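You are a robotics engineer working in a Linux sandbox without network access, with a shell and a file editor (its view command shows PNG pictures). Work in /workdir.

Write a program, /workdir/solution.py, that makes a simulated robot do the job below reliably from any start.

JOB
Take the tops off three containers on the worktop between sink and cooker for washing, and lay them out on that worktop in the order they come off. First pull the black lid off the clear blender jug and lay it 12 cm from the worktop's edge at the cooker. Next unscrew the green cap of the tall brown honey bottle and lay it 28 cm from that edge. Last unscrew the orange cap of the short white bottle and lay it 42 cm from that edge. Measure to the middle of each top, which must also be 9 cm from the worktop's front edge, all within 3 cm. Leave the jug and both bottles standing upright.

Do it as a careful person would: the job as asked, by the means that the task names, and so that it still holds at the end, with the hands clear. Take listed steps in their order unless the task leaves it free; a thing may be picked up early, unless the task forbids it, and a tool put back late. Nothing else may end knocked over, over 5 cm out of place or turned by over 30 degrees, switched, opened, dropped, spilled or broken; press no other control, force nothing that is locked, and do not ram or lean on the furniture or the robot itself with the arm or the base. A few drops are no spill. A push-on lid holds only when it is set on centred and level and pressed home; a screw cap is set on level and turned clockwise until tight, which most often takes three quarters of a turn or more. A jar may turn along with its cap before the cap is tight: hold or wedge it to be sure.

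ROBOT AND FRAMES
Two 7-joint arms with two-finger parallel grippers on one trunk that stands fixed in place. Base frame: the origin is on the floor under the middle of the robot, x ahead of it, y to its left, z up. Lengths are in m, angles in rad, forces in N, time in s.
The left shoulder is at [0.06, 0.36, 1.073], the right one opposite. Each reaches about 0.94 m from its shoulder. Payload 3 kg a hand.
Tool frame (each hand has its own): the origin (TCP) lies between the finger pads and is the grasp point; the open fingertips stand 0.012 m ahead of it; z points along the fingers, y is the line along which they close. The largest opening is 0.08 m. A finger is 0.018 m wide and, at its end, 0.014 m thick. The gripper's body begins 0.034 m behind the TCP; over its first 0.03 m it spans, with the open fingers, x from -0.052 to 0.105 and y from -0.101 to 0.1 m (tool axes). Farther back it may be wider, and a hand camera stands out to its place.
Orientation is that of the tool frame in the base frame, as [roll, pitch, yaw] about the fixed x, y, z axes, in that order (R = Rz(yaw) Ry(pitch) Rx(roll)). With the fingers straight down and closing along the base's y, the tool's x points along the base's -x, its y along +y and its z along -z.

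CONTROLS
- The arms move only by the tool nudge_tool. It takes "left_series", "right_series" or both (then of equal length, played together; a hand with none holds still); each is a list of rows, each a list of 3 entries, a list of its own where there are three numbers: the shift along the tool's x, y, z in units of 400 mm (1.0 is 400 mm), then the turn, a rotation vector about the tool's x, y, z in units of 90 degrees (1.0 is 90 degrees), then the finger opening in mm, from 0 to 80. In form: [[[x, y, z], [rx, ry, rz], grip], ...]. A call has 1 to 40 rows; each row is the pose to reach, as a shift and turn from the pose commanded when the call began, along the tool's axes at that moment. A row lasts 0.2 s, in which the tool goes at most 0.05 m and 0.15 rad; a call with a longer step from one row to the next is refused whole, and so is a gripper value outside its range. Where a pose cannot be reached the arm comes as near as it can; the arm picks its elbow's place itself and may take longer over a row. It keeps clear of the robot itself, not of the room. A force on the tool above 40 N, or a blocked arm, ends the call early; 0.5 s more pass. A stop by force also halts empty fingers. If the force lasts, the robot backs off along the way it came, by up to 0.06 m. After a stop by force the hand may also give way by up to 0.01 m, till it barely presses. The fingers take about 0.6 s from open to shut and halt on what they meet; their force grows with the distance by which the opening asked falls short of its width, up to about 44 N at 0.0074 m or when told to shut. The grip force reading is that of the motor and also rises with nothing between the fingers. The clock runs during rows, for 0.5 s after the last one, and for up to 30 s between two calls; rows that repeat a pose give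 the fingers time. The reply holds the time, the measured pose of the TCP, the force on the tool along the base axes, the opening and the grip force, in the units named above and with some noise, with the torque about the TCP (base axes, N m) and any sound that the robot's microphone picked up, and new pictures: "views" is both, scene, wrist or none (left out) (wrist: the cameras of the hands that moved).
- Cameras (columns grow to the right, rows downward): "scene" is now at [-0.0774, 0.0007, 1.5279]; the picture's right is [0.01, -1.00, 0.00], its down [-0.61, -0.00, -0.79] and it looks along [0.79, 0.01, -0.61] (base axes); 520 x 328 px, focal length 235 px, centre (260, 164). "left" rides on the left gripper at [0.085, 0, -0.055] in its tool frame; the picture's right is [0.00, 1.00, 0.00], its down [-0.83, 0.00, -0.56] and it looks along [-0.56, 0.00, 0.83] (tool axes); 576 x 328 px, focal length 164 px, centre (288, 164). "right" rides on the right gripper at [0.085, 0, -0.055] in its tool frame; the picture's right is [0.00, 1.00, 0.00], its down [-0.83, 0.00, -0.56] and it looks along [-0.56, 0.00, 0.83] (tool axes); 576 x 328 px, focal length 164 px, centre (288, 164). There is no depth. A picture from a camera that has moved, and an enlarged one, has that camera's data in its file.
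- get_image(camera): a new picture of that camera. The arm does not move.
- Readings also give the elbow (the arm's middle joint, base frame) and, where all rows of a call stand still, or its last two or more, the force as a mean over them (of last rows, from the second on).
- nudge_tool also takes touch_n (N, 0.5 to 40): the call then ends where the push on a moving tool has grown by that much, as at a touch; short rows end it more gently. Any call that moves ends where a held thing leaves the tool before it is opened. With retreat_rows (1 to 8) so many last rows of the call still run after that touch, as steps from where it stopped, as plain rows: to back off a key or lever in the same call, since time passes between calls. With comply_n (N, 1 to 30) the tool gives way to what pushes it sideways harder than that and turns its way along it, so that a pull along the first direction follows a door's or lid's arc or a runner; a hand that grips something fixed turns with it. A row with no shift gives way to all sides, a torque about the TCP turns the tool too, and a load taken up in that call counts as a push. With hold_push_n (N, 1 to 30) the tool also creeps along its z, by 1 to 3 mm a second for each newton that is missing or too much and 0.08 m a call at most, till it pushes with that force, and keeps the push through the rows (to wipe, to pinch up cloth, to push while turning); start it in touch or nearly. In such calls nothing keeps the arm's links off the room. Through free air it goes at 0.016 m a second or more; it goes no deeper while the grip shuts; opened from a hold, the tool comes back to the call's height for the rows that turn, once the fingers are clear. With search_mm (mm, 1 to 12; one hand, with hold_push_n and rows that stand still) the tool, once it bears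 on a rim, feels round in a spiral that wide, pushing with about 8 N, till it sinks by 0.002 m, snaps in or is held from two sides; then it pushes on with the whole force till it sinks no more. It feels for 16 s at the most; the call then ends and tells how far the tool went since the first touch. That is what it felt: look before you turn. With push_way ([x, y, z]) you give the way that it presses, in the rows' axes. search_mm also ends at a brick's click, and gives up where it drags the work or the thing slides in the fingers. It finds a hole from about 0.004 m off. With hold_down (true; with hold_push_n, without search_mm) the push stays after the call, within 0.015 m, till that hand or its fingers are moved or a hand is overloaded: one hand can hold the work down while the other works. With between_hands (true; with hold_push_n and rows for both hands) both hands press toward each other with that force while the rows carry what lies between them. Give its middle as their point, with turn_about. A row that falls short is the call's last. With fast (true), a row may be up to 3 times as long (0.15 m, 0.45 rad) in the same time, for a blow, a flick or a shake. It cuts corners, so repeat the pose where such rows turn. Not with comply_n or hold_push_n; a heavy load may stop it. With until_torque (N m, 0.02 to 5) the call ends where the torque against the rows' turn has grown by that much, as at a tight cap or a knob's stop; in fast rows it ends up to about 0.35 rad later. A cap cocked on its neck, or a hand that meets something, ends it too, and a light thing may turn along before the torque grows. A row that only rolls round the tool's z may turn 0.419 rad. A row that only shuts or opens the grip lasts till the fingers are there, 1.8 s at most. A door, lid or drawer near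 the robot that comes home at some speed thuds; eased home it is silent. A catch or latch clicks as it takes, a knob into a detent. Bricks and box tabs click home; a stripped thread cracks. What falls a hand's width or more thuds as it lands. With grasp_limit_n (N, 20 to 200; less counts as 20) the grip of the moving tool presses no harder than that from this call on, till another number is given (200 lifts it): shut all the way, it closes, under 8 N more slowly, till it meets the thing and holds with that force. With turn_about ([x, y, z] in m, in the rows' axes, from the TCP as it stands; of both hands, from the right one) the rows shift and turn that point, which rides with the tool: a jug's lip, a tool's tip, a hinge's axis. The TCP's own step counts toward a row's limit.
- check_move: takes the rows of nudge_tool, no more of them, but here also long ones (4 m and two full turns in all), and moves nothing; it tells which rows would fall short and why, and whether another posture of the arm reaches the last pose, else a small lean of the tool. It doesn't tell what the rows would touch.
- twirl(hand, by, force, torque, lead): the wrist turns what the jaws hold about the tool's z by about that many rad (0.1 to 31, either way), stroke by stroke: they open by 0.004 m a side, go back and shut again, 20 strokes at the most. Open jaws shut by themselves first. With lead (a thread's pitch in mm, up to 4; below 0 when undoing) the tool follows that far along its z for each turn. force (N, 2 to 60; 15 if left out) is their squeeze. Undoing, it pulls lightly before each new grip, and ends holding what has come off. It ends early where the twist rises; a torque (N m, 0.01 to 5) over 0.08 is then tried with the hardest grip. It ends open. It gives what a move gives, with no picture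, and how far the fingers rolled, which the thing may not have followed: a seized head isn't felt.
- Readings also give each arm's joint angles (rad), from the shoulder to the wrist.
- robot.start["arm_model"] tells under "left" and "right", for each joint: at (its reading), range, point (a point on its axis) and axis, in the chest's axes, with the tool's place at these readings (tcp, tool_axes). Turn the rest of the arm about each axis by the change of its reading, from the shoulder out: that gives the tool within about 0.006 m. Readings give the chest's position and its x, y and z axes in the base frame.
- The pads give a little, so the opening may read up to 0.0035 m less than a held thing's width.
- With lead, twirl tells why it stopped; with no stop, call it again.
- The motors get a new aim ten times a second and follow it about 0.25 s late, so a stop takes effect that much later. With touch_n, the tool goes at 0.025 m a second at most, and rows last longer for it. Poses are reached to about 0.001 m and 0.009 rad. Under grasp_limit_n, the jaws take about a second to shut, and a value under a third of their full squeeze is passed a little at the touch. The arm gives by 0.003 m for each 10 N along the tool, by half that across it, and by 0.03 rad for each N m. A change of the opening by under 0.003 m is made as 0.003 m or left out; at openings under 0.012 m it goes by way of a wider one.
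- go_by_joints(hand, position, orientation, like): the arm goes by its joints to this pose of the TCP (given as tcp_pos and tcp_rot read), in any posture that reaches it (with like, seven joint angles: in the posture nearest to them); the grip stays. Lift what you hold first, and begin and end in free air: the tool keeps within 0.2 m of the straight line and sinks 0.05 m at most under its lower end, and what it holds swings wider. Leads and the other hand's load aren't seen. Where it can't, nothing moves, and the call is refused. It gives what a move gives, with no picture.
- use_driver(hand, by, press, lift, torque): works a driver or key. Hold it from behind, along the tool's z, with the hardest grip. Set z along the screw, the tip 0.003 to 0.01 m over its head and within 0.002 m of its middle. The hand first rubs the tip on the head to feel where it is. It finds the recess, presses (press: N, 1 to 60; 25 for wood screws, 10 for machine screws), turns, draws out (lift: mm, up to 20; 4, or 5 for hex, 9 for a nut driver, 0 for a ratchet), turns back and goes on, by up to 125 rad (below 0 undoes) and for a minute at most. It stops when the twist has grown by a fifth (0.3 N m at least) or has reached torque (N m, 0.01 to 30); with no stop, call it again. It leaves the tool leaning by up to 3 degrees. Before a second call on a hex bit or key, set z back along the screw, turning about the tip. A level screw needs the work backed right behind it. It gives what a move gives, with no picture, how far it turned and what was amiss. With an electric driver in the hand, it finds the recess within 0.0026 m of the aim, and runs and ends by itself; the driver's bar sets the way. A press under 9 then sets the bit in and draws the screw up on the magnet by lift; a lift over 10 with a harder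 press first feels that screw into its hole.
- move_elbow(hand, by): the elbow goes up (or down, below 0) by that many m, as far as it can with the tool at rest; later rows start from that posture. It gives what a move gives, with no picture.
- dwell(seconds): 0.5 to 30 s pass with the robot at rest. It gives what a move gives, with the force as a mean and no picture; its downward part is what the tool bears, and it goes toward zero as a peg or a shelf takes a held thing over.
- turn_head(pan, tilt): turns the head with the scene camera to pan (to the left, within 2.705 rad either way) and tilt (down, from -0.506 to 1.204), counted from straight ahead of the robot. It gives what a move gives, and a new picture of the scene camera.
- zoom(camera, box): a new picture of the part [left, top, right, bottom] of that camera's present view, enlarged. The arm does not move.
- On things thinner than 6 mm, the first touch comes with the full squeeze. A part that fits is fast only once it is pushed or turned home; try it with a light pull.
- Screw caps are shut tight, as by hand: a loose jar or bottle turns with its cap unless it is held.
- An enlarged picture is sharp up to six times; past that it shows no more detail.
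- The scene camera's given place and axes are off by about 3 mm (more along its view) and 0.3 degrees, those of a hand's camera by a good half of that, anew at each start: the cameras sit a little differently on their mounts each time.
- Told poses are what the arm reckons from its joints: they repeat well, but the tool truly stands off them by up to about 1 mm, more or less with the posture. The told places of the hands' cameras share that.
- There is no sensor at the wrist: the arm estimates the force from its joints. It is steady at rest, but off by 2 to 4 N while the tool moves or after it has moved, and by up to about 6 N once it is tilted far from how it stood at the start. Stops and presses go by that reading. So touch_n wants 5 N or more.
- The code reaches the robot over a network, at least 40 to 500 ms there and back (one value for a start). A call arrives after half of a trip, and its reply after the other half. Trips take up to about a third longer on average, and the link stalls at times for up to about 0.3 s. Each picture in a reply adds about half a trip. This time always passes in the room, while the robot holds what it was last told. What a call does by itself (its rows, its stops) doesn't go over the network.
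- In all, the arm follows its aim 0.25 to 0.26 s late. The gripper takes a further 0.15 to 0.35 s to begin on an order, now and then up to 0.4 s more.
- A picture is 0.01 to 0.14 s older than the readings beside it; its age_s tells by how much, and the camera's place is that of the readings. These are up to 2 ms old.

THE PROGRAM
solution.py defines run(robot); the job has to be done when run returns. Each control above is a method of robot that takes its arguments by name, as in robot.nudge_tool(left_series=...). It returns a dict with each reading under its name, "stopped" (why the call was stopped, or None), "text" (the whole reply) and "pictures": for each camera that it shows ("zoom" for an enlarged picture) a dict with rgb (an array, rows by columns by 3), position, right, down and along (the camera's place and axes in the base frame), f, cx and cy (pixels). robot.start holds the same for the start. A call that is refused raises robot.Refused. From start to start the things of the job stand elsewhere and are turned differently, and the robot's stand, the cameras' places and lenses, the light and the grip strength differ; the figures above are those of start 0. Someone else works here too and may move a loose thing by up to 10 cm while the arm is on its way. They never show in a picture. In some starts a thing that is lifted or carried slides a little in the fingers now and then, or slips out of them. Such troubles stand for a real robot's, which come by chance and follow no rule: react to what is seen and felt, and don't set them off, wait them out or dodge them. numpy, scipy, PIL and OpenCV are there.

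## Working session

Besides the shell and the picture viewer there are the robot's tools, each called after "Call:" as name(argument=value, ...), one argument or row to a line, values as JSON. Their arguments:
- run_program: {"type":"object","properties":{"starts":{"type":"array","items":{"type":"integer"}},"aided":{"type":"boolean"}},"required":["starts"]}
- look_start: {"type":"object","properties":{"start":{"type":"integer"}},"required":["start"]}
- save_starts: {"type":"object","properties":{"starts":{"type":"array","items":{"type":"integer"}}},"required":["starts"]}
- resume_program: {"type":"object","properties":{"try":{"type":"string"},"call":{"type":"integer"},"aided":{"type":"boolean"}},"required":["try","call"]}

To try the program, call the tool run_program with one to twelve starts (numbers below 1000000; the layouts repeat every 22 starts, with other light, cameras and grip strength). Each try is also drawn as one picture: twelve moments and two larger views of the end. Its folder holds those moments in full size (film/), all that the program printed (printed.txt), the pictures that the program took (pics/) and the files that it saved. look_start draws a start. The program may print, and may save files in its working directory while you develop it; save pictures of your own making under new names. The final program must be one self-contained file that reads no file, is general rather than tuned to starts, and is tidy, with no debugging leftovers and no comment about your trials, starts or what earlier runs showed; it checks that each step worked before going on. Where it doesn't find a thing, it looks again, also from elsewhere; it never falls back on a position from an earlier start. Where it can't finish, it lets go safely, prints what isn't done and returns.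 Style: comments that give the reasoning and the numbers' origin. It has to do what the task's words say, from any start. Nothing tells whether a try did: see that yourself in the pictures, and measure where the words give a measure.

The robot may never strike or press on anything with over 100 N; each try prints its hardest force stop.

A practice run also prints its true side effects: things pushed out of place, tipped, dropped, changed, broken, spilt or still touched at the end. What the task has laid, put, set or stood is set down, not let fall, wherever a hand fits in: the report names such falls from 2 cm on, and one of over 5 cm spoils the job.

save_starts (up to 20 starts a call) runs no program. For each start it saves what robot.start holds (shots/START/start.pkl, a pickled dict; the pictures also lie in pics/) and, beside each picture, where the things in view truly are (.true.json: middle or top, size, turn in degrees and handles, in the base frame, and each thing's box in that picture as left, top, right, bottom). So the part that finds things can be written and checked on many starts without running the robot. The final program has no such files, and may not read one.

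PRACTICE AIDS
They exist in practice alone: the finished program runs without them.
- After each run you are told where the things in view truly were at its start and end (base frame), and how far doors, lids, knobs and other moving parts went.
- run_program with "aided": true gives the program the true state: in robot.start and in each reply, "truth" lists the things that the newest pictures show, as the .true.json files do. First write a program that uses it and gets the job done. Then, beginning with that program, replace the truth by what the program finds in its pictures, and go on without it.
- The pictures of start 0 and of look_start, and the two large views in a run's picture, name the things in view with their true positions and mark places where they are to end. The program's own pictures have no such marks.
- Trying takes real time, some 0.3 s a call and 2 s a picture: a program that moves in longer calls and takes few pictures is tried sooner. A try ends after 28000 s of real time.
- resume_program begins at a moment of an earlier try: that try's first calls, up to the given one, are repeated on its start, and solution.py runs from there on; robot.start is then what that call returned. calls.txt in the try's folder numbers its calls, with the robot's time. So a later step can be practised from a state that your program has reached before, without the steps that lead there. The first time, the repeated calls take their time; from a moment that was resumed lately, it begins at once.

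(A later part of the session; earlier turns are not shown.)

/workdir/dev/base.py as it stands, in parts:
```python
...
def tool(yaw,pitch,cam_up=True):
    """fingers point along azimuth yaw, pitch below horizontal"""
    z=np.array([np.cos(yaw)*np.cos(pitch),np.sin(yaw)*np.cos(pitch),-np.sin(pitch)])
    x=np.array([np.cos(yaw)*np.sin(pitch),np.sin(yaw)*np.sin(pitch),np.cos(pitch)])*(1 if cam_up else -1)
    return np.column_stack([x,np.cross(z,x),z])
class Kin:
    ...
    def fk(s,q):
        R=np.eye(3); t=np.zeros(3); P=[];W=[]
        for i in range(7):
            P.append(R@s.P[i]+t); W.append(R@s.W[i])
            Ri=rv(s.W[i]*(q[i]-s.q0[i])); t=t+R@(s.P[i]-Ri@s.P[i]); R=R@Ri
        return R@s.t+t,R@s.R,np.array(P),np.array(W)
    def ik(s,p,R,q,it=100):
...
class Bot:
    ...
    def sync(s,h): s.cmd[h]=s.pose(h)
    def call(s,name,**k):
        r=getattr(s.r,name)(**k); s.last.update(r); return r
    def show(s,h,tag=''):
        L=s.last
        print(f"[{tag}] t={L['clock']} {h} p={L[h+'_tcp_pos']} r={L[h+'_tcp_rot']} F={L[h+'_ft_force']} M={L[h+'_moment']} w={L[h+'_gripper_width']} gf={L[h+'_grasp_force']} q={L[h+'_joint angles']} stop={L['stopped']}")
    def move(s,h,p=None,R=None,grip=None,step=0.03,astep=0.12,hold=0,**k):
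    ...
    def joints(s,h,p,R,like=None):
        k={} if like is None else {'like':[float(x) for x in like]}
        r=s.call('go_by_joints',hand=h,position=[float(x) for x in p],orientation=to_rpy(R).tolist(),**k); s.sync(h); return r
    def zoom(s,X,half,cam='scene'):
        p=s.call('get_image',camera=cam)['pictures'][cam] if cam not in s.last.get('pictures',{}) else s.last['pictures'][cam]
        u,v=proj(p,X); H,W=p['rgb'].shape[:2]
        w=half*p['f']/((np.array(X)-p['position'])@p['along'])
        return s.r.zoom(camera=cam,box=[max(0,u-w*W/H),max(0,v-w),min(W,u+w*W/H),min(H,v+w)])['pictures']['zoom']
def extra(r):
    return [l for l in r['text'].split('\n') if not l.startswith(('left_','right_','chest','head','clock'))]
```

View /workdir/dev/v.png

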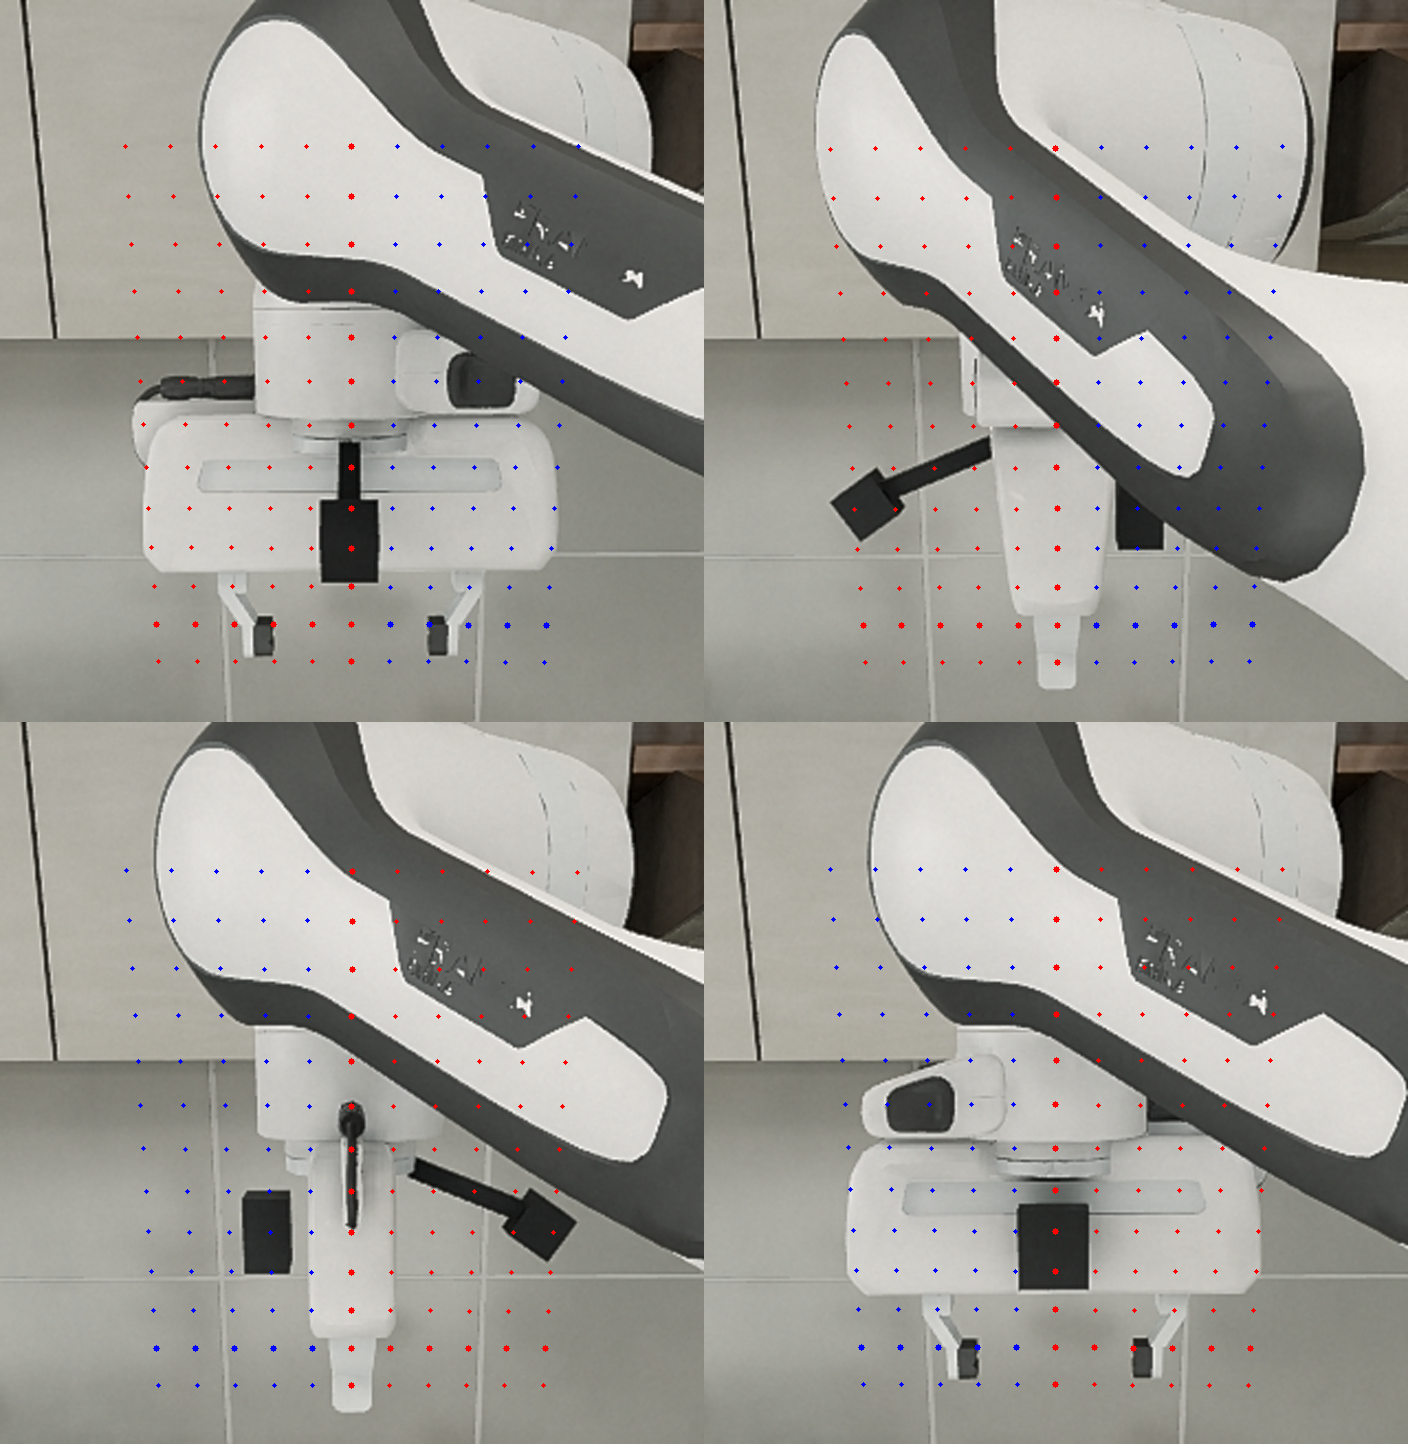

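```bash
cd /workdir; cat > dev/view.py <<'E'
import cv2,sys,numpy as np,os
# usage: view.py cols width files...
cols=int(sys.argv[1]); W=int(sys.argv[2]); ims=[]
if os.path.exists('/workdir/dev/v.png'): os.remove('/workdir/dev/v.png')
for f in sys.argv[3:]:
    im=cv2.imread(f); im=cv2.resize(im,(W,int(W*im.shape[0]/im.shape[1])),interpolation=cv2.INTER_AREA if W<im.shape[1] else cv2.INTER_CUBIC)
    cv2.putText(im,os.path.basename(f)[:-4],(3,14),0,0.5,(0,0,255),1); ims.append(im)
H=max(i.shape[0] for i in ims)
ims=[np.pad(i,((0,H-i.shape[0]),(0,0),(0,0))) for i in ims]
while len(ims)%cols: ims.append(np.zeros_like(ims[0]))
cv2.imwrite('/workdir/dev/v.png',np.vstack([np.hstack(ims[i:i+cols]) for i in range(0,len(ims),cols)]))
E
python3 dev/view.py 2 576 runs/005_start2/pics/00[34]*.png runs/005_start2/pics/02*.png
```

```text
(no output)
```

View /workdir/dev/v.png

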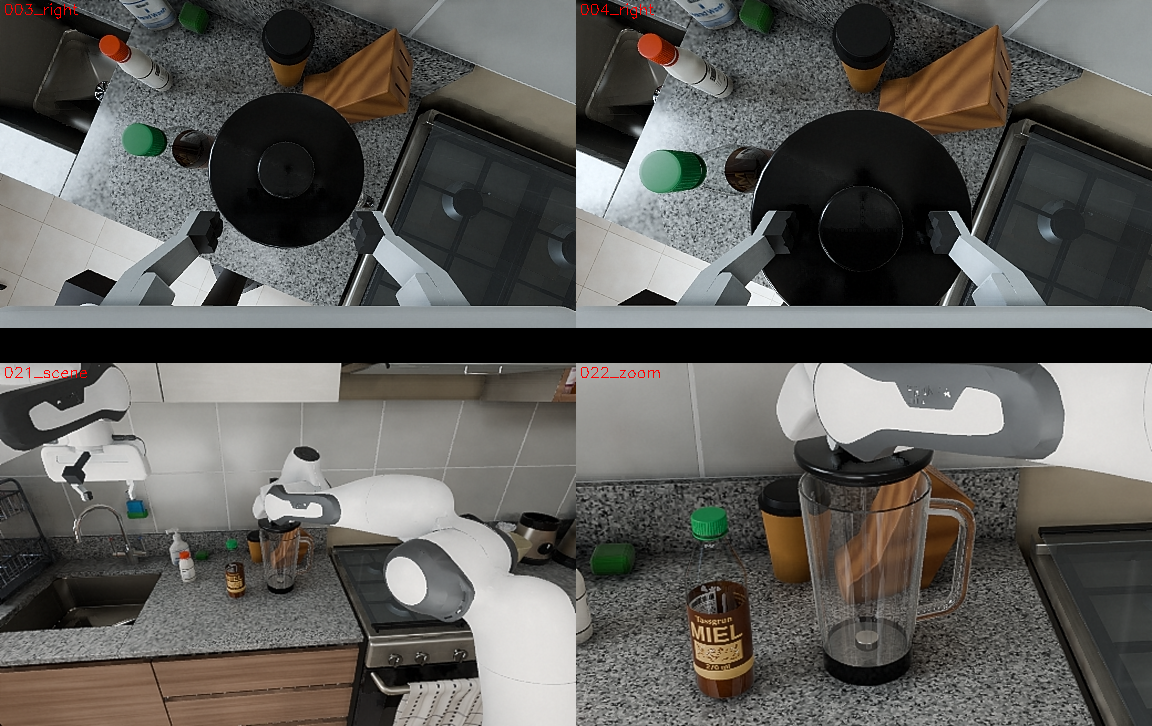

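```bash
cd /workdir; cat > dev/t2.py <<'E'
import sys; sys.path.insert(0,'/workdir/dev')
from base import *
import pickle
np.set_printoptions(precision=2,suppress=True,linewidth=200)
st=pickle.load(open('shots/0/start.pkl','rb')); K=Kin(st,'right')
rng=np.random.default_rng(0)
for p,yaw in [([0.70,0.13,0.957],40),([0.70,0.13,0.957],15),([0.70,0.13,0.957],65),([0.6,0.03,0.957],0),([0.6,0.03,0.957],35),([0.6,0.03,0.957],70)]:
    R=tool(np.radians(yaw),0); S=[]
    for i in range(60):
        q=K.ik(np.array(p),R,rng.uniform(K.lim[:,0],K.lim[:,1]),it=40)
        if q is None: continue
        t,_,P,W=K.fk(q)
        m=np.minimum(q-K.lim[:,0],K.lim[:,1]-q).min()
        if P[4][2]>0.97 and m>0.15 and q[1]>0 and abs(q[0])<1.5: S.append((P[4][2],q,P[3],P[4],m,W[5]))
    print(p,yaw)
    S.sort(key=lambda s:-s[0])
    for s in S[::max(1,len(S)//4)]: print('  ',s[1],'elbow',s[2],'wrist',s[3],'margin %.2f'%s[4],'plate',s[5])
E
time python3 dev/t2.py
```

```text
[0.7, 0.13, 0.957] 40
[0.7, 0.13, 0.957] 15
   [ 1.31  0.93 -0.75  1.55 -2.3   0.61 -0.09] elbow [ 0.19 -0.1   1.21] wrist [0.5  0.07 1.04] margin 0.56 plate [ 0.26 -0.96 -0.09]
   [ 1.11  0.81 -0.48  1.58 -2.39  0.73 -0.22] elbow [ 0.22 -0.13  1.24] wrist [0.51 0.06 1.04] margin 0.48 plate [ 0.25 -0.94 -0.22]
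   [ 1.08  0.8  -0.43  1.59 -2.4   0.75 -0.25] elbow [ 0.22 -0.13  1.24] wrist [0.51 0.06 1.04] margin 0.46 plate [ 0.25 -0.94 -0.24]
   [ 0.76  0.74 -0.03  1.62 -2.51  0.88 -0.41] elbow [ 0.26 -0.17  1.25] wrist [0.51 0.04 1.04] margin 0.35 plate [ 0.24 -0.89 -0.4 ]
[0.7, 0.13, 0.957] 65
   [-0.26  1.33  1.27  1.47  1.86  0.27 -0.  ] elbow [ 0.38 -0.37  1.12] wrist [ 0.61 -0.06  1.05] margin 0.40 plate [ 0.91 -0.42 -0.  ]
   [-0.27  1.36  1.3   1.47  1.83  0.24 -0.02] elbow [ 0.38 -0.37  1.12] wrist [ 0.61 -0.06  1.04] margin 0.36 plate [ 0.91 -0.42 -0.02]
   [ 0.6   0.75 -0.05  1.61  2.41  0.95  0.52] elbow [ 0.29 -0.21  1.25] wrist [ 0.57 -0.04  1.03] margin 0.45 plate [ 0.79 -0.37  0.49]
   [ 0.84  0.78 -0.35  1.63  2.52  1.05  0.63] elbow [ 0.27 -0.17  1.24] wrist [ 0.57 -0.04  1.03] margin 0.34 plate [ 0.73 -0.34  0.59]
[0.6, 0.03, 0.957] 0
   [ 1.42  0.56 -0.64  2.1  -2.1   0.98 -0.28] elbow [ 0.14 -0.15  1.3 ] wrist [0.39 0.01 1.04] margin 0.76 plate [ 0.   -0.96 -0.28]
   [ 1.06  0.47 -0.25  2.12 -2.19  1.12 -0.37] elbow [ 0.18 -0.18  1.32] wrist [ 0.39 -0.    1.04] margin 0.67 plate [ 0.   -0.93 -0.36]
   [ 0.84  0.46 -0.02  2.13 -2.24  1.19 -0.42] elbow [ 0.2  -0.2   1.32] wrist [ 0.39 -0.01  1.04] margin 0.62 plate [ 0.   -0.91 -0.41]
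   [-0.14  0.77  1.    2.19 -2.6   1.56 -0.76] elbow [ 0.32 -0.33  1.27] wrist [ 0.39 -0.03  1.02] margin 0.27 plate [ 0.   -0.72 -0.69]
   [-0.22  0.87  1.08  2.2  -2.67  1.61 -0.84] elbow [ 0.34 -0.35  1.25] wrist [ 0.39 -0.04  1.02] margin 0.19 plate [ 0.   -0.67 -0.74]
[0.6, 0.03, 0.957] 35
[0.6, 0.03, 0.957] 70
   [-0.67  1.18  1.31  2.03  1.9   0.4  -0.07] elbow [ 0.34 -0.49  1.17] wrist [ 0.53 -0.17  1.04] margin 0.55 plate [ 0.94 -0.34 -0.07]
   [ 0.49  0.45 -0.05  2.14  2.29  1.2   0.42] elbow [ 0.25 -0.26  1.32] wrist [ 0.5  -0.15  1.04] margin 0.57 plate [ 0.86 -0.31  0.41]
   [ 0.72  0.46 -0.29  2.15  2.34  1.27  0.47] elbow [ 0.24 -0.24  1.32] wrist [ 0.49 -0.15  1.04] margin 0.52 plate [ 0.84 -0.3   0.45]
   [ 1.04  0.54 -0.62  2.17  2.43  1.37  0.56] elbow [ 0.21 -0.2   1.31] wrist [ 0.49 -0.15  1.03] margin 0.43 plate [ 0.79 -0.29  0.53]
real	0m5.971s
user	0m6.022s
sys	0m0.084s
```

```bash
cd /workdir; cat >> dev/base.py <<'E'
import builtins
_log=open('log.txt','a') if __name__!='__main__' and '/runs/' in __import__('os').getcwd() else None
def log(*a):
    builtins.print(*a,file=_log); _log.flush()
def tr(r,*names):
    for t in r.get('truth',[]):
        if any(n in t['name'] for n in names) and 'centre' in t: log('    ',t['name'],t['centre'],t['yaw'],t['tilt'])
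def _show(s,h,tag=''):
    L=s.last; f=lambda v,n:' '.join(f'%.{n}f'%x for x in v)
    log(f"[{tag}] {h[0]} t={L['clock']} p={f(L[h+'_tcp_pos'],4)} r={f(L[h+'_tcp_rot'],2)} F={f(L[h+'_ft_force'],1)} M={f(L[h+'_moment'],2)} w={L[h+'_gripper_width']} g={L[h+'_grasp_force']} q={f(L[h+'_joint angles'],2)} {L['stopped'] or ''}", *[e for e in extra(L) if 'joints allow' not in e], *[l for l in L['text'].split('\n') if l.startswith(('left_','right_')) and l.split(':')[0].split('_',1)[1] not in ('tcp_pos','tcp_rot','ft_force','moment','gripper_width','grasp_force','joint angles','elbow')])
Bot.show=_show
E
cat > solution.py <<'E'
import sys; sys.path.insert(0,'/workdir/dev')
from base import *
def run(robot):
    b=Bot(robot)
    T={t['name']:t for t in robot.start['truth']}
    KL=Kin(robot.start,'left'); KR=Kin(robot.start,'right')
    cap=np.array([0.873,0.166,1.111])
    W=np.array([0.66,0.08,1.111])
    yaw=np.arctan2(cap[1]-0.36,cap[0]-0.06)
    R=tool(yaw,np.radians(50))
    p=np.array([0.62,0.22,1.28])
    q=KL.ik(p,R,[0.3,0.3,0,1.2,0,1,-3.0])
    b.joints('left',p,R,q); b.show('left','start')
    b.move('left',cap-R[:,2]*0.06,views='wrist'); b.show('left','pre')
    b.move('left',cap,step=0.015,views='wrist'); b.show('left','at')
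    b.move('left',grip=0); b.show('left','shut')
    b.move('left',cap+[0,0,0.012],step=0.005,hold=3); b.show('left','lift')
    b.move('left',W+[0,0,0.012],step=0.02,hold=3); b.show('left','carried')
    b.move('left',W,step=0.004,hold=3); b.show('left','down')
    b.move('left',grip=70); 
    r=b.move('left',W+[0,0,0.04],views='both'); b.show('left','up'); tr(r,'honey')
    H=tool(np.radians(5),0)
    hp=np.array([W[0],W[1],0.985])-H[:,2]*0.006
    p=hp-H[:,2]*0.15+[0,0,0.05]
    q=KR.ik(p,H,[1.0,0.5,-0.25,2.1,-2.2,1.1,-0.37])
    b.joints('right',p,H,q); b.show('right','start')
    b.move('right',hp-H[:,2]*0.08,views='wrist'); b.show('right','pre')
    b.move('right',hp,step=0.015,views='wrist'); b.show('right','at')
    b.move('right',grip=0); b.show('right','shut')
    D=tool(np.radians(5),np.pi/2)
    r=b.move('left',None,D,views='wrist'); b.show('left','over'); tr(r,'honey')
    r=b.move('left',W+[0,0,0.002],grip=50,step=0.01,views='both'); b.show('left','at'); tr(r,'honey')
    for i in range(5):
        r=b.call('twirl',hand='left',by=-2.0,force=40,lead=-3); b.show('left','twirl');  b.show('right')
        r=b.call('get_image',camera='left'); tr(r,'honey')
        if b.last['left_gripper_width']<0.038: break
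    b.sync('left')
    b.zoom(W,0.2)
E
```

```text
(no output)
```

Call:
run_program(
  starts=[4],
  aided=true,
)

```text
start 4: the program ran to its end; ended at 84 s after 23 calls; force stops 0; side effects: honey bottle was pushed out of place; honey bottle is still touched; honey bottle/cap is still touched; picture: runs/006_start4/film.png
truly, at the start (base frame, m): blender lid middle [0.85, -0.142, 1.14], turned -105.0 degrees; sink worktop top [0.78, 0.02, 0.9], turned -90.0 degrees; honey bottle middle [0.873, 0.166, 1.006], turned -70.0 degrees; honey bottle cap middle [0.873, 0.166, 1.108], turned -69.0 degrees; sweetener bottle middle [0.87, 0.274, 0.958], turned 19.0 degrees; sweetener bottle cap middle [0.87, 0.274, 1.011], turned 19.0 degrees; blender jug middle [0.85, -0.169, 1.015], turned -90.0 degrees
truly, at the end (base frame, m): blender lid middle [0.85, -0.142, 1.14], turned -105.0 degrees; sink worktop top [0.78, 0.02, 0.9], turned -90.0 degrees; honey bottle middle [0.66, 0.08, 1.007], turned -69.0 degrees; honey bottle cap middle [0.661, 0.079, 1.117], turned -89.0 degrees; sweetener bottle middle [0.87, 0.274, 0.958], turned 19.0 degrees; sweetener bottle cap middle [0.87, 0.274, 1.011], turned 19.0 degrees; cutlery drawer middle [0.772, -0.016, 0.738], slid to 0.0 (shut 0.0, open 0.39); blender jug middle [0.85, -0.169, 1.015], turned -90.0 degrees; travel cup lid middle [1.06, -0.057, 1.014], turned -90.0 degrees; travel cup middle [1.06, -0.057, 0.954], turned -90.0 degrees
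truly, parts that move: soap dispenser pump slides from 0 (shut) to 13 (open) mm: -0 at the start, -0 to -0 on the way, -0 at the end; cold tap turns from 0 (shut) to 70 (open) degrees: 0 at the start, 0 to 0 on the way, 0 at the end; cutlery drawer slides from 0 (shut) to 390 (open) mm: 0 at the start, 0 to 0 on the way, 0 at the end
solution.py:26: UserWarning: Gimbal lock detected. Setting third angle to zero since it is not possible to uniquely determine all angles.
  b.joints('right',p,H,q); b.show('right','start')
```

```bash
cd /workdir; R=$(ls -d runs/* | tail -1); cat $R/log.txt; ls $R/pics/*.png | tr '\n' ' '
```

```text
[start] l t=5.2 p=0.6201 0.2204 1.2801 r=3.14 -0.69 -0.23 F=0.3 1.0 -1.3 M=-0.10 -0.03 -0.03 w=0.0799 g=0.1 q=0.30 -0.30 -0.05 2.13 -0.04 0.62 -3.10 
[pre] l t=7.5 p=0.8352 0.1743 1.1576 r=-3.14 -0.70 -0.23 F=-0.6 -0.5 1.5 M=0.12 0.11 0.05 w=0.0799 g=0.1 q=0.27 0.44 -0.04 1.50 0.03 0.50 -3.15 
[at] l t=8.9 p=0.8732 0.1661 1.1117 r=3.14 -0.70 -0.23 F=0.9 0.7 -1.7 M=0.05 -0.16 0.04 w=0.0799 g=0.1 q=0.25 0.61 -0.03 1.35 0.02 0.48 -3.15 
[shut] l t=10.3 p=0.8731 0.1658 1.1115 r=-3.14 -0.70 -0.23 F=2.1 0.5 -2.1 M=0.06 -0.13 0.02 w=0.0346 g=39.1 q=0.26 0.61 -0.03 1.35 0.02 0.48 -3.15  left_mean force: [2.04, 0.48, -2.16] right_mean force: [0.12, -1.05, 0.19]
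[lift] l t=12.1 p=0.8736 0.1654 1.1230 r=-3.14 -0.70 -0.23 F=2.1 1.5 -6.8 M=-0.09 -0.22 -0.18 w=0.0346 g=39.3 q=0.25 0.61 -0.02 1.33 0.02 0.51 -3.15  left_mean force: [2.09, 1.48, -6.84] right_mean force: [0.06, -1.11, 0.15]
[carried] l t=15.6 p=0.6605 0.0802 1.1227 r=-3.14 -0.70 -0.23 F=-0.1 0.4 -5.0 M=-0.07 -0.30 0.04 w=0.0346 g=38.9 q=0.53 0.07 -0.11 2.11 -0.40 0.30 -2.60  left_mean force: [-0.5, 0.26, -5.26] right_mean force: [0.63, 0.03, -0.3]
[down] l t=17.6 p=0.6606 0.0798 1.1116 r=-3.14 -0.70 -0.23 F=1.9 0.0 -2.3 M=-0.08 -0.07 0.04 w=0.0346 g=39.4 q=0.53 0.08 -0.11 2.12 -0.43 0.28 -2.58  left_mean force: [1.83, 0.07, -2.6] right_mean force: [0.63, 0.08, -0.23]
[up] l t=19.6 p=0.6601 0.0792 1.1511 r=-3.14 -0.70 -0.23 F=0.8 0.1 -1.5 M=0.03 -0.12 -0.11 w=0.0696 g=0.0 q=0.53 0.04 -0.09 2.07 -0.36 0.37 -2.65 
     honey bottle [0.66, 0.08, 1.006] -69.0 0
     honey bottle cap [0.66, 0.08, 1.108] -69.0 0
[start] r t=23.3 p=0.5049 0.0666 1.0345 r=1.02 -1.57 2.21 F=1.1 -1.1 -1.3 M=0.28 -0.42 0.36 w=0.0799 g=0.0 q=1.11 0.19 -0.13 2.30 -2.13 1.17 -0.52 
[pre] r t=24.5 p=0.5739 0.0718 0.9857 r=0.54 -1.57 2.69 F=1.0 -2.1 -2.3 M=0.27 -0.56 0.47 w=0.0799 g=0.0 q=1.04 0.41 -0.17 2.12 -2.22 1.12 -0.43 
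[at] r t=26.4 p=0.6537 0.0792 0.9855 r=0.74 -1.57 2.49 F=2.9 -2.5 -2.5 M=0.19 -0.50 0.53 w=0.0799 g=0.0 q=0.97 0.56 -0.22 1.89 -2.27 0.98 -0.44 
[shut] r t=28.1 p=0.6537 0.0794 0.9855 r=1.06 -1.56 2.17 F=2.8 -2.5 -2.7 M=0.16 -0.52 0.53 w=0.0633 g=39.7 q=0.97 0.56 -0.22 1.88 -2.27 0.98 -0.44  left_mean force: [-1.17, 0.48, 0.66] right_mean force: [2.82, -2.45, -2.61]
[over] l t=30.1 p=0.6598 0.0796 1.1518 r=-3.14 -0.01 0.09 F=-1.7 -1.0 0.6 M=0.05 -0.11 0.05 w=0.0696 g=0.0 q=0.56 0.33 -0.14 1.42 0.04 1.39 -2.64 
     honey bottle [0.66, 0.08, 1.007] -69.0 0
     honey bottle cap [0.66, 0.08, 1.109] -69.0 0
[at] l t=31.4 p=0.6604 0.0794 1.1127 r=-3.14 -0.01 0.09 F=1.1 0.8 1.3 M=-0.13 0.23 0.02 w=0.0496 g=0.0 q=0.55 0.34 -0.14 1.51 0.04 1.29 -2.64 
     honey bottle [0.66, 0.08, 1.007] -69.0 0
     honey bottle cap [0.66, 0.08, 1.108] -69.0 0
[twirl] l t=49.8 p=0.6603 0.0796 1.1142 r=-3.14 -0.01 2.08 F=0.2 0.3 -1.2 M=-0.03 0.09 0.00 w=0.0526 g=0.1 q=0.69 0.35 -0.30 1.49 0.10 1.32 -0.69  fingers rolled: -2.007 strokes: 3 left_mean force: [0.23, 0.31, -1.28] right_mean force: [2.43, -1.86, -1.62]
[] r t=49.8 p=0.6538 0.0793 0.9855 r=0.99 -1.56 2.24 F=2.4 -2.0 -1.6 M=0.27 -0.45 0.57 w=0.0633 g=38.8 q=0.97 0.56 -0.22 1.88 -2.27 0.98 -0.44  fingers rolled: -2.007 strokes: 3 left_mean force: [0.23, 0.31, -1.28] right_mean force: [2.43, -1.86, -1.62]
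     honey bottle [0.661, 0.08, 1.006] -69.0 0
     honey bottle cap [0.661, 0.08, 1.11] 47.0 0
[twirl] l t=60.3 p=0.6603 0.0793 1.1156 r=3.14 -0.01 -2.20 F=0.6 1.9 0.4 M=-0.10 0.13 -0.14 w=0.0536 g=0.2 q=0.84 0.38 -0.49 1.49 0.18 1.32 1.27  fingers rolled: -2.007 strokes: 2 left_mean force: [0.5, 1.88, 0.34] right_mean force: [1.37, -1.82, -1.25]
[] r t=60.3 p=0.6536 0.0794 0.9855 r=1.00 -1.57 2.23 F=1.2 -1.9 -1.2 M=0.27 -0.43 0.53 w=0.0633 g=39.1 q=0.97 0.56 -0.22 1.89 -2.27 0.98 -0.44  fingers rolled: -2.007 strokes: 2 left_mean force: [0.5, 1.88, 0.34] right_mean force: [1.37, -1.82, -1.25]
     honey bottle [0.66, 0.08, 1.006] -69.0 0
     honey bottle cap [0.66, 0.08, 1.111] 161.0 0
[twirl] l t=83.5 p=0.6602 0.0788 1.1219 r=3.14 -0.01 -2.33 F=1.8 -0.2 -0.9 M=-0.02 0.27 -0.01 w=0.0346 g=38.7 q=0.75 0.36 -0.39 1.48 0.15 1.34 1.17 it has come off its thread and is still held fingers rolled: -2.007 strokes: 3 stopped: it has come off its thread and is still held
[] r t=83.5 p=0.6537 0.0793 0.9855 r=0.88 -1.56 2.35 F=1.7 -1.1 -2.4 M=0.28 -0.61 0.46 w=0.0633 g=39.9 q=0.97 0.56 -0.22 1.89 -2.27 0.98 -0.44 it has come off its thread and is still held fingers rolled: -2.007 strokes: 3 stopped: it has come off its thread and is still held
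     honey bottle [0.66, 0.08, 1.007] -69.0 0
     honey bottle cap [0.661, 0.08, 1.117] -89.0 0
runs/006_start4/pics/000_left.png runs/006_start4/pics/000_right.png runs/006_start4/pics/000_scene.png runs/006_start4/pics/003_left.png runs/006_start4/pics/004_left.png runs/006_start4/pics/012_left.png runs/006_start4/pics/012_scene.png runs/006_start4/pics/014_right.png runs/006_start4/pics/015_right.png runs/006_start4/pics/018_left.png runs/006_start4/pics/019_left.png runs/006_start4/pics/019_scene.png runs/006_start4/pics/022_left.png runs/006_start4/pics/025_left.png runs/006_start4/pics/028_left.png runs/006_start4/pics/029_scene.png runs/006_start4/pics/030_zoom.png 
```

```bash
cd /workdir; R=runs/006_start4/pics; python3 dev/view.py 3 480 $R/003_left.png $R/004_left.png $R/012_left.png $R/014_right.png $R/015_right.png $R/018_left.png $R/019_left.png $R/019_scene.png $R/030_zoom.png
```

```text
(no output)
```

View /workdir/dev/v.png

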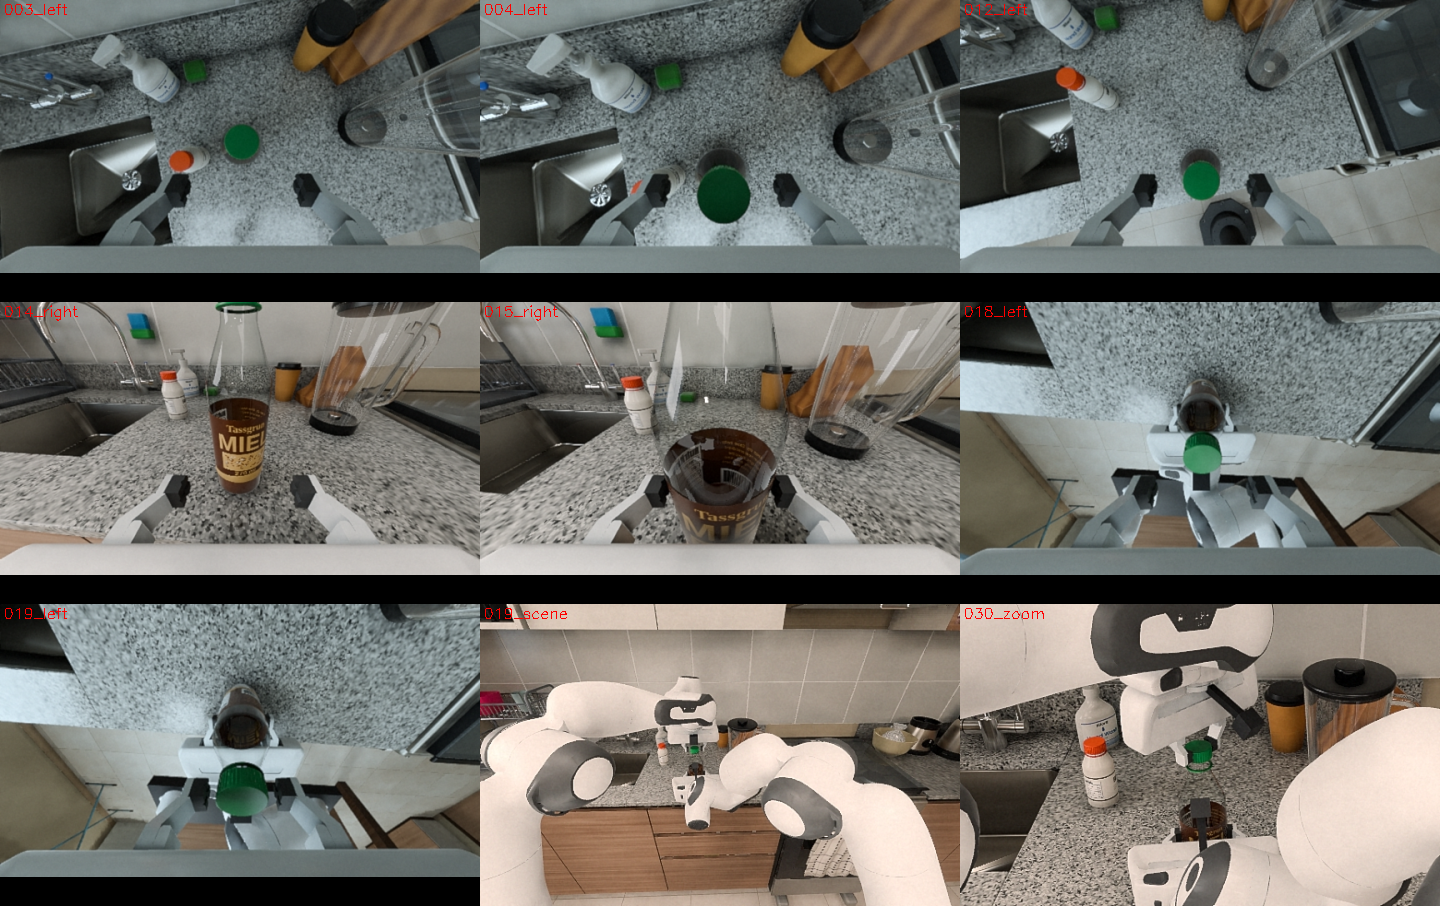

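```bash
cd /workdir; cat > solution.py <<'E'
import sys; sys.path.insert(0,'/workdir/dev')
from base import *
import warnings; warnings.simplefilter('ignore')
def run(robot):
    b=Bot(robot)
    T={t['name']:t for t in robot.start['truth']}
    KL=Kin(robot.start,'left'); KR=Kin(robot.start,'right')
    cap=np.array([0.87,0.274,1.015])
    W=np.array([0.66,0.14,1.015])
    R=tool(np.radians(20),np.radians(55))
    R=tool(np.radians(-10),np.radians(55))
    p=np.array([0.62,0.26,1.28])
    q=KL.ik(p,R,[0.3,0.3,0,1.2,0,1,-3.0])
    b.joints('left',p,R,q); b.show('left','start')
    # honey bottle is 0.108 to the right: come in from the left
    R=tool(np.radians(-40),np.radians(50))
    b.move('left',cap-R[:,2]*0.16,R); b.show('left','pre')
    b.move('left',cap-R[:,2]*0.06,views='wrist'); b.show('left','pre')
    b.move('left',cap,step=0.015,views='wrist'); b.show('left','at')
    b.move('left',grip=0); b.show('left','shut')
    b.move('left',cap+[0,0,0.012],step=0.005,hold=3); b.show('left','lift')
    b.move('left',[0.72,0.27,1.027],step=0.02); b.show('left','carried')
    b.move('left',W+[0,0,0.012],step=0.02,hold=3); b.show('left','carried')
    b.move('left',W,step=0.004,hold=3); b.show('left','down')
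    b.move('left',grip=70); 
    r=b.move('left',W+[0,0,0.06],views='both'); b.show('left','up'); tr(r,'sweet')
    D=tool(np.radians(10),np.pi/2)
    r=b.move('left',None,D); b.show('left','over')
    H=tool(np.radians(10),0)
    hp=np.array([W[0],W[1],0.957])-H[:,2]*0.006
    p=hp-H[:,2]*0.17+[0,0,0.05]
    q=KR.ik(p,H,[1.0,0.5,-0.25,2.1,-2.2,1.1,-0.37])
    b.joints('right',p,H,q); b.show('right','start')
    b.move('right',hp-H[:,2]*0.08,views='wrist'); b.show('right','pre')
    b.move('right',hp,step=0.015,views='wrist'); b.show('right','at')
    b.move('right',grip=0); b.show('right','shut')
    G=W+[0,0,0.003]
    r=b.move('left',G,grip=50,step=0.01,views='both'); b.show('left','at'); tr(r,'sweet')
    for a in (25,-25):
        r=b.move('left',G,tool(np.radians(10+a),np.pi/2)); b.show('left','turn'); b.show('right')
    for i in range(12):
        r=b.move('left',G+[0,0,0.0004*i],tool(np.radians(10-25),np.pi/2),astep=0.3); 
        r=b.call('twirl',hand='left',by=-0.87,force=40,lead=-3); b.show('left','twirl'); b.sync('left')
        if b.last['left_gripper_width']<0.038: break
    b.grip['left']=0
    r=b.move('left',G+[0,0,0.05],step=0.01,views='both');  b.show('left','lifted'); tr(r,'sweet')
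    r=b.move('left',[0.66,0.3,1.07]);
    r=b.move('left',[0.66,0.3,0.93]); b.show('left','low')
    r=b.move('left',[0.66,0.3,0.905],touch_n=6); b.show('left','touch')
    r=b.move('left',grip=50); 
    r=b.move('left',[0.66,0.3,1.1],views='both');  tr(r,'sweet')
    b.move('right',grip=80)
    b.move('right',hp-H[:,2]*0.08,step=0.02); b.show('right','pre')
    b.call('get_image',camera='right')
    b.zoom([W[0],W[1],1.0],0.03,'right')
    b.move('right',hp-H[:,2]*0.2,step=0.03); b.show('right','pre')
    N=W-[0,0,0.002]
    b.move('left',N-R[:,2]*0.06,R,grip=70,views='wrist'); b.show('left','pre')
    b.move('left',N,step=0.015,views='wrist'); b.show('left','at')
    b.move('left',grip=0); b.show('left','shut')
    r=b.move('left',N+[0,0,0.012],step=0.005,hold=3,views='both'); b.show('left','lift'); tr(r,'sweet')
E
```

```text
(no output)
```

Call:
run_program(
  starts=[4],
  aided=true,
)

```text
start 4: the program ran to its end; ended at 156 s after 58 calls; force stops 0; side effects: sweetener was pushed out of place; sweetener is still touched; picture: runs/007_start4/film.png
truly, at the start (base frame, m): blender lid middle [0.85, -0.142, 1.14], turned -105.0 degrees; sink worktop top [0.78, 0.02, 0.9], turned -90.0 degrees; honey bottle middle [0.873, 0.166, 1.006], turned -70.0 degrees; honey bottle cap middle [0.873, 0.166, 1.108], turned -69.0 degrees; sweetener bottle middle [0.87, 0.274, 0.958], turned 19.0 degrees; sweetener bottle cap middle [0.87, 0.274, 1.011], turned 19.0 degrees; blender jug middle [0.85, -0.169, 1.015], turned -90.0 degrees
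truly, at the end (base frame, m): blender lid middle [0.85, -0.142, 1.14], turned -105.0 degrees; sink worktop top [0.78, 0.02, 0.9], turned -90.0 degrees; honey bottle middle [0.873, 0.166, 1.006], turned -70.0 degrees; honey bottle cap middle [0.873, 0.166, 1.108], turned -69.0 degrees; sweetener bottle middle [0.659, 0.141, 0.968], turned 20.0 degrees; sweetener bottle cap middle [0.661, 0.301, 0.908], turned -100.0 degrees; cutlery drawer middle [0.772, -0.016, 0.738], slid to 0.0 (shut 0.0, open 0.39); blender jug middle [0.85, -0.169, 1.015], turned -90.0 degrees; teaspoon middle [0.696, -0.154, 0.716], turned 1.0 degrees; soap dispenser pump middle [1.059, 0.328, 1.058], slid to -0.0 (shut 0.0, open 0.013); travel cup lid middle [1.06, -0.057, 1.014], turned -90.0 degrees; soap dispenser middle [1.065, 0.32, 0.968], turned -50.0 degrees
truly, parts that move: soap dispenser pump slides from 0 (shut) to 13 (open) mm: -0 at the start, -0 to -0 on the way, -0 at the end; cold tap turns from 0 (shut) to 70 (open) degrees: 0 at the start, 0 to 0 on the way, 0 at the end; hot tap turns from 0 (shut) to 70 (open) degrees: 0 at the start, 0 to 0 on the way, 0 at the end; cutlery drawer slides from 0 (shut) to 390 (open) mm: 0 at the start, 0 to 0 on the way, 0 at the end
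```

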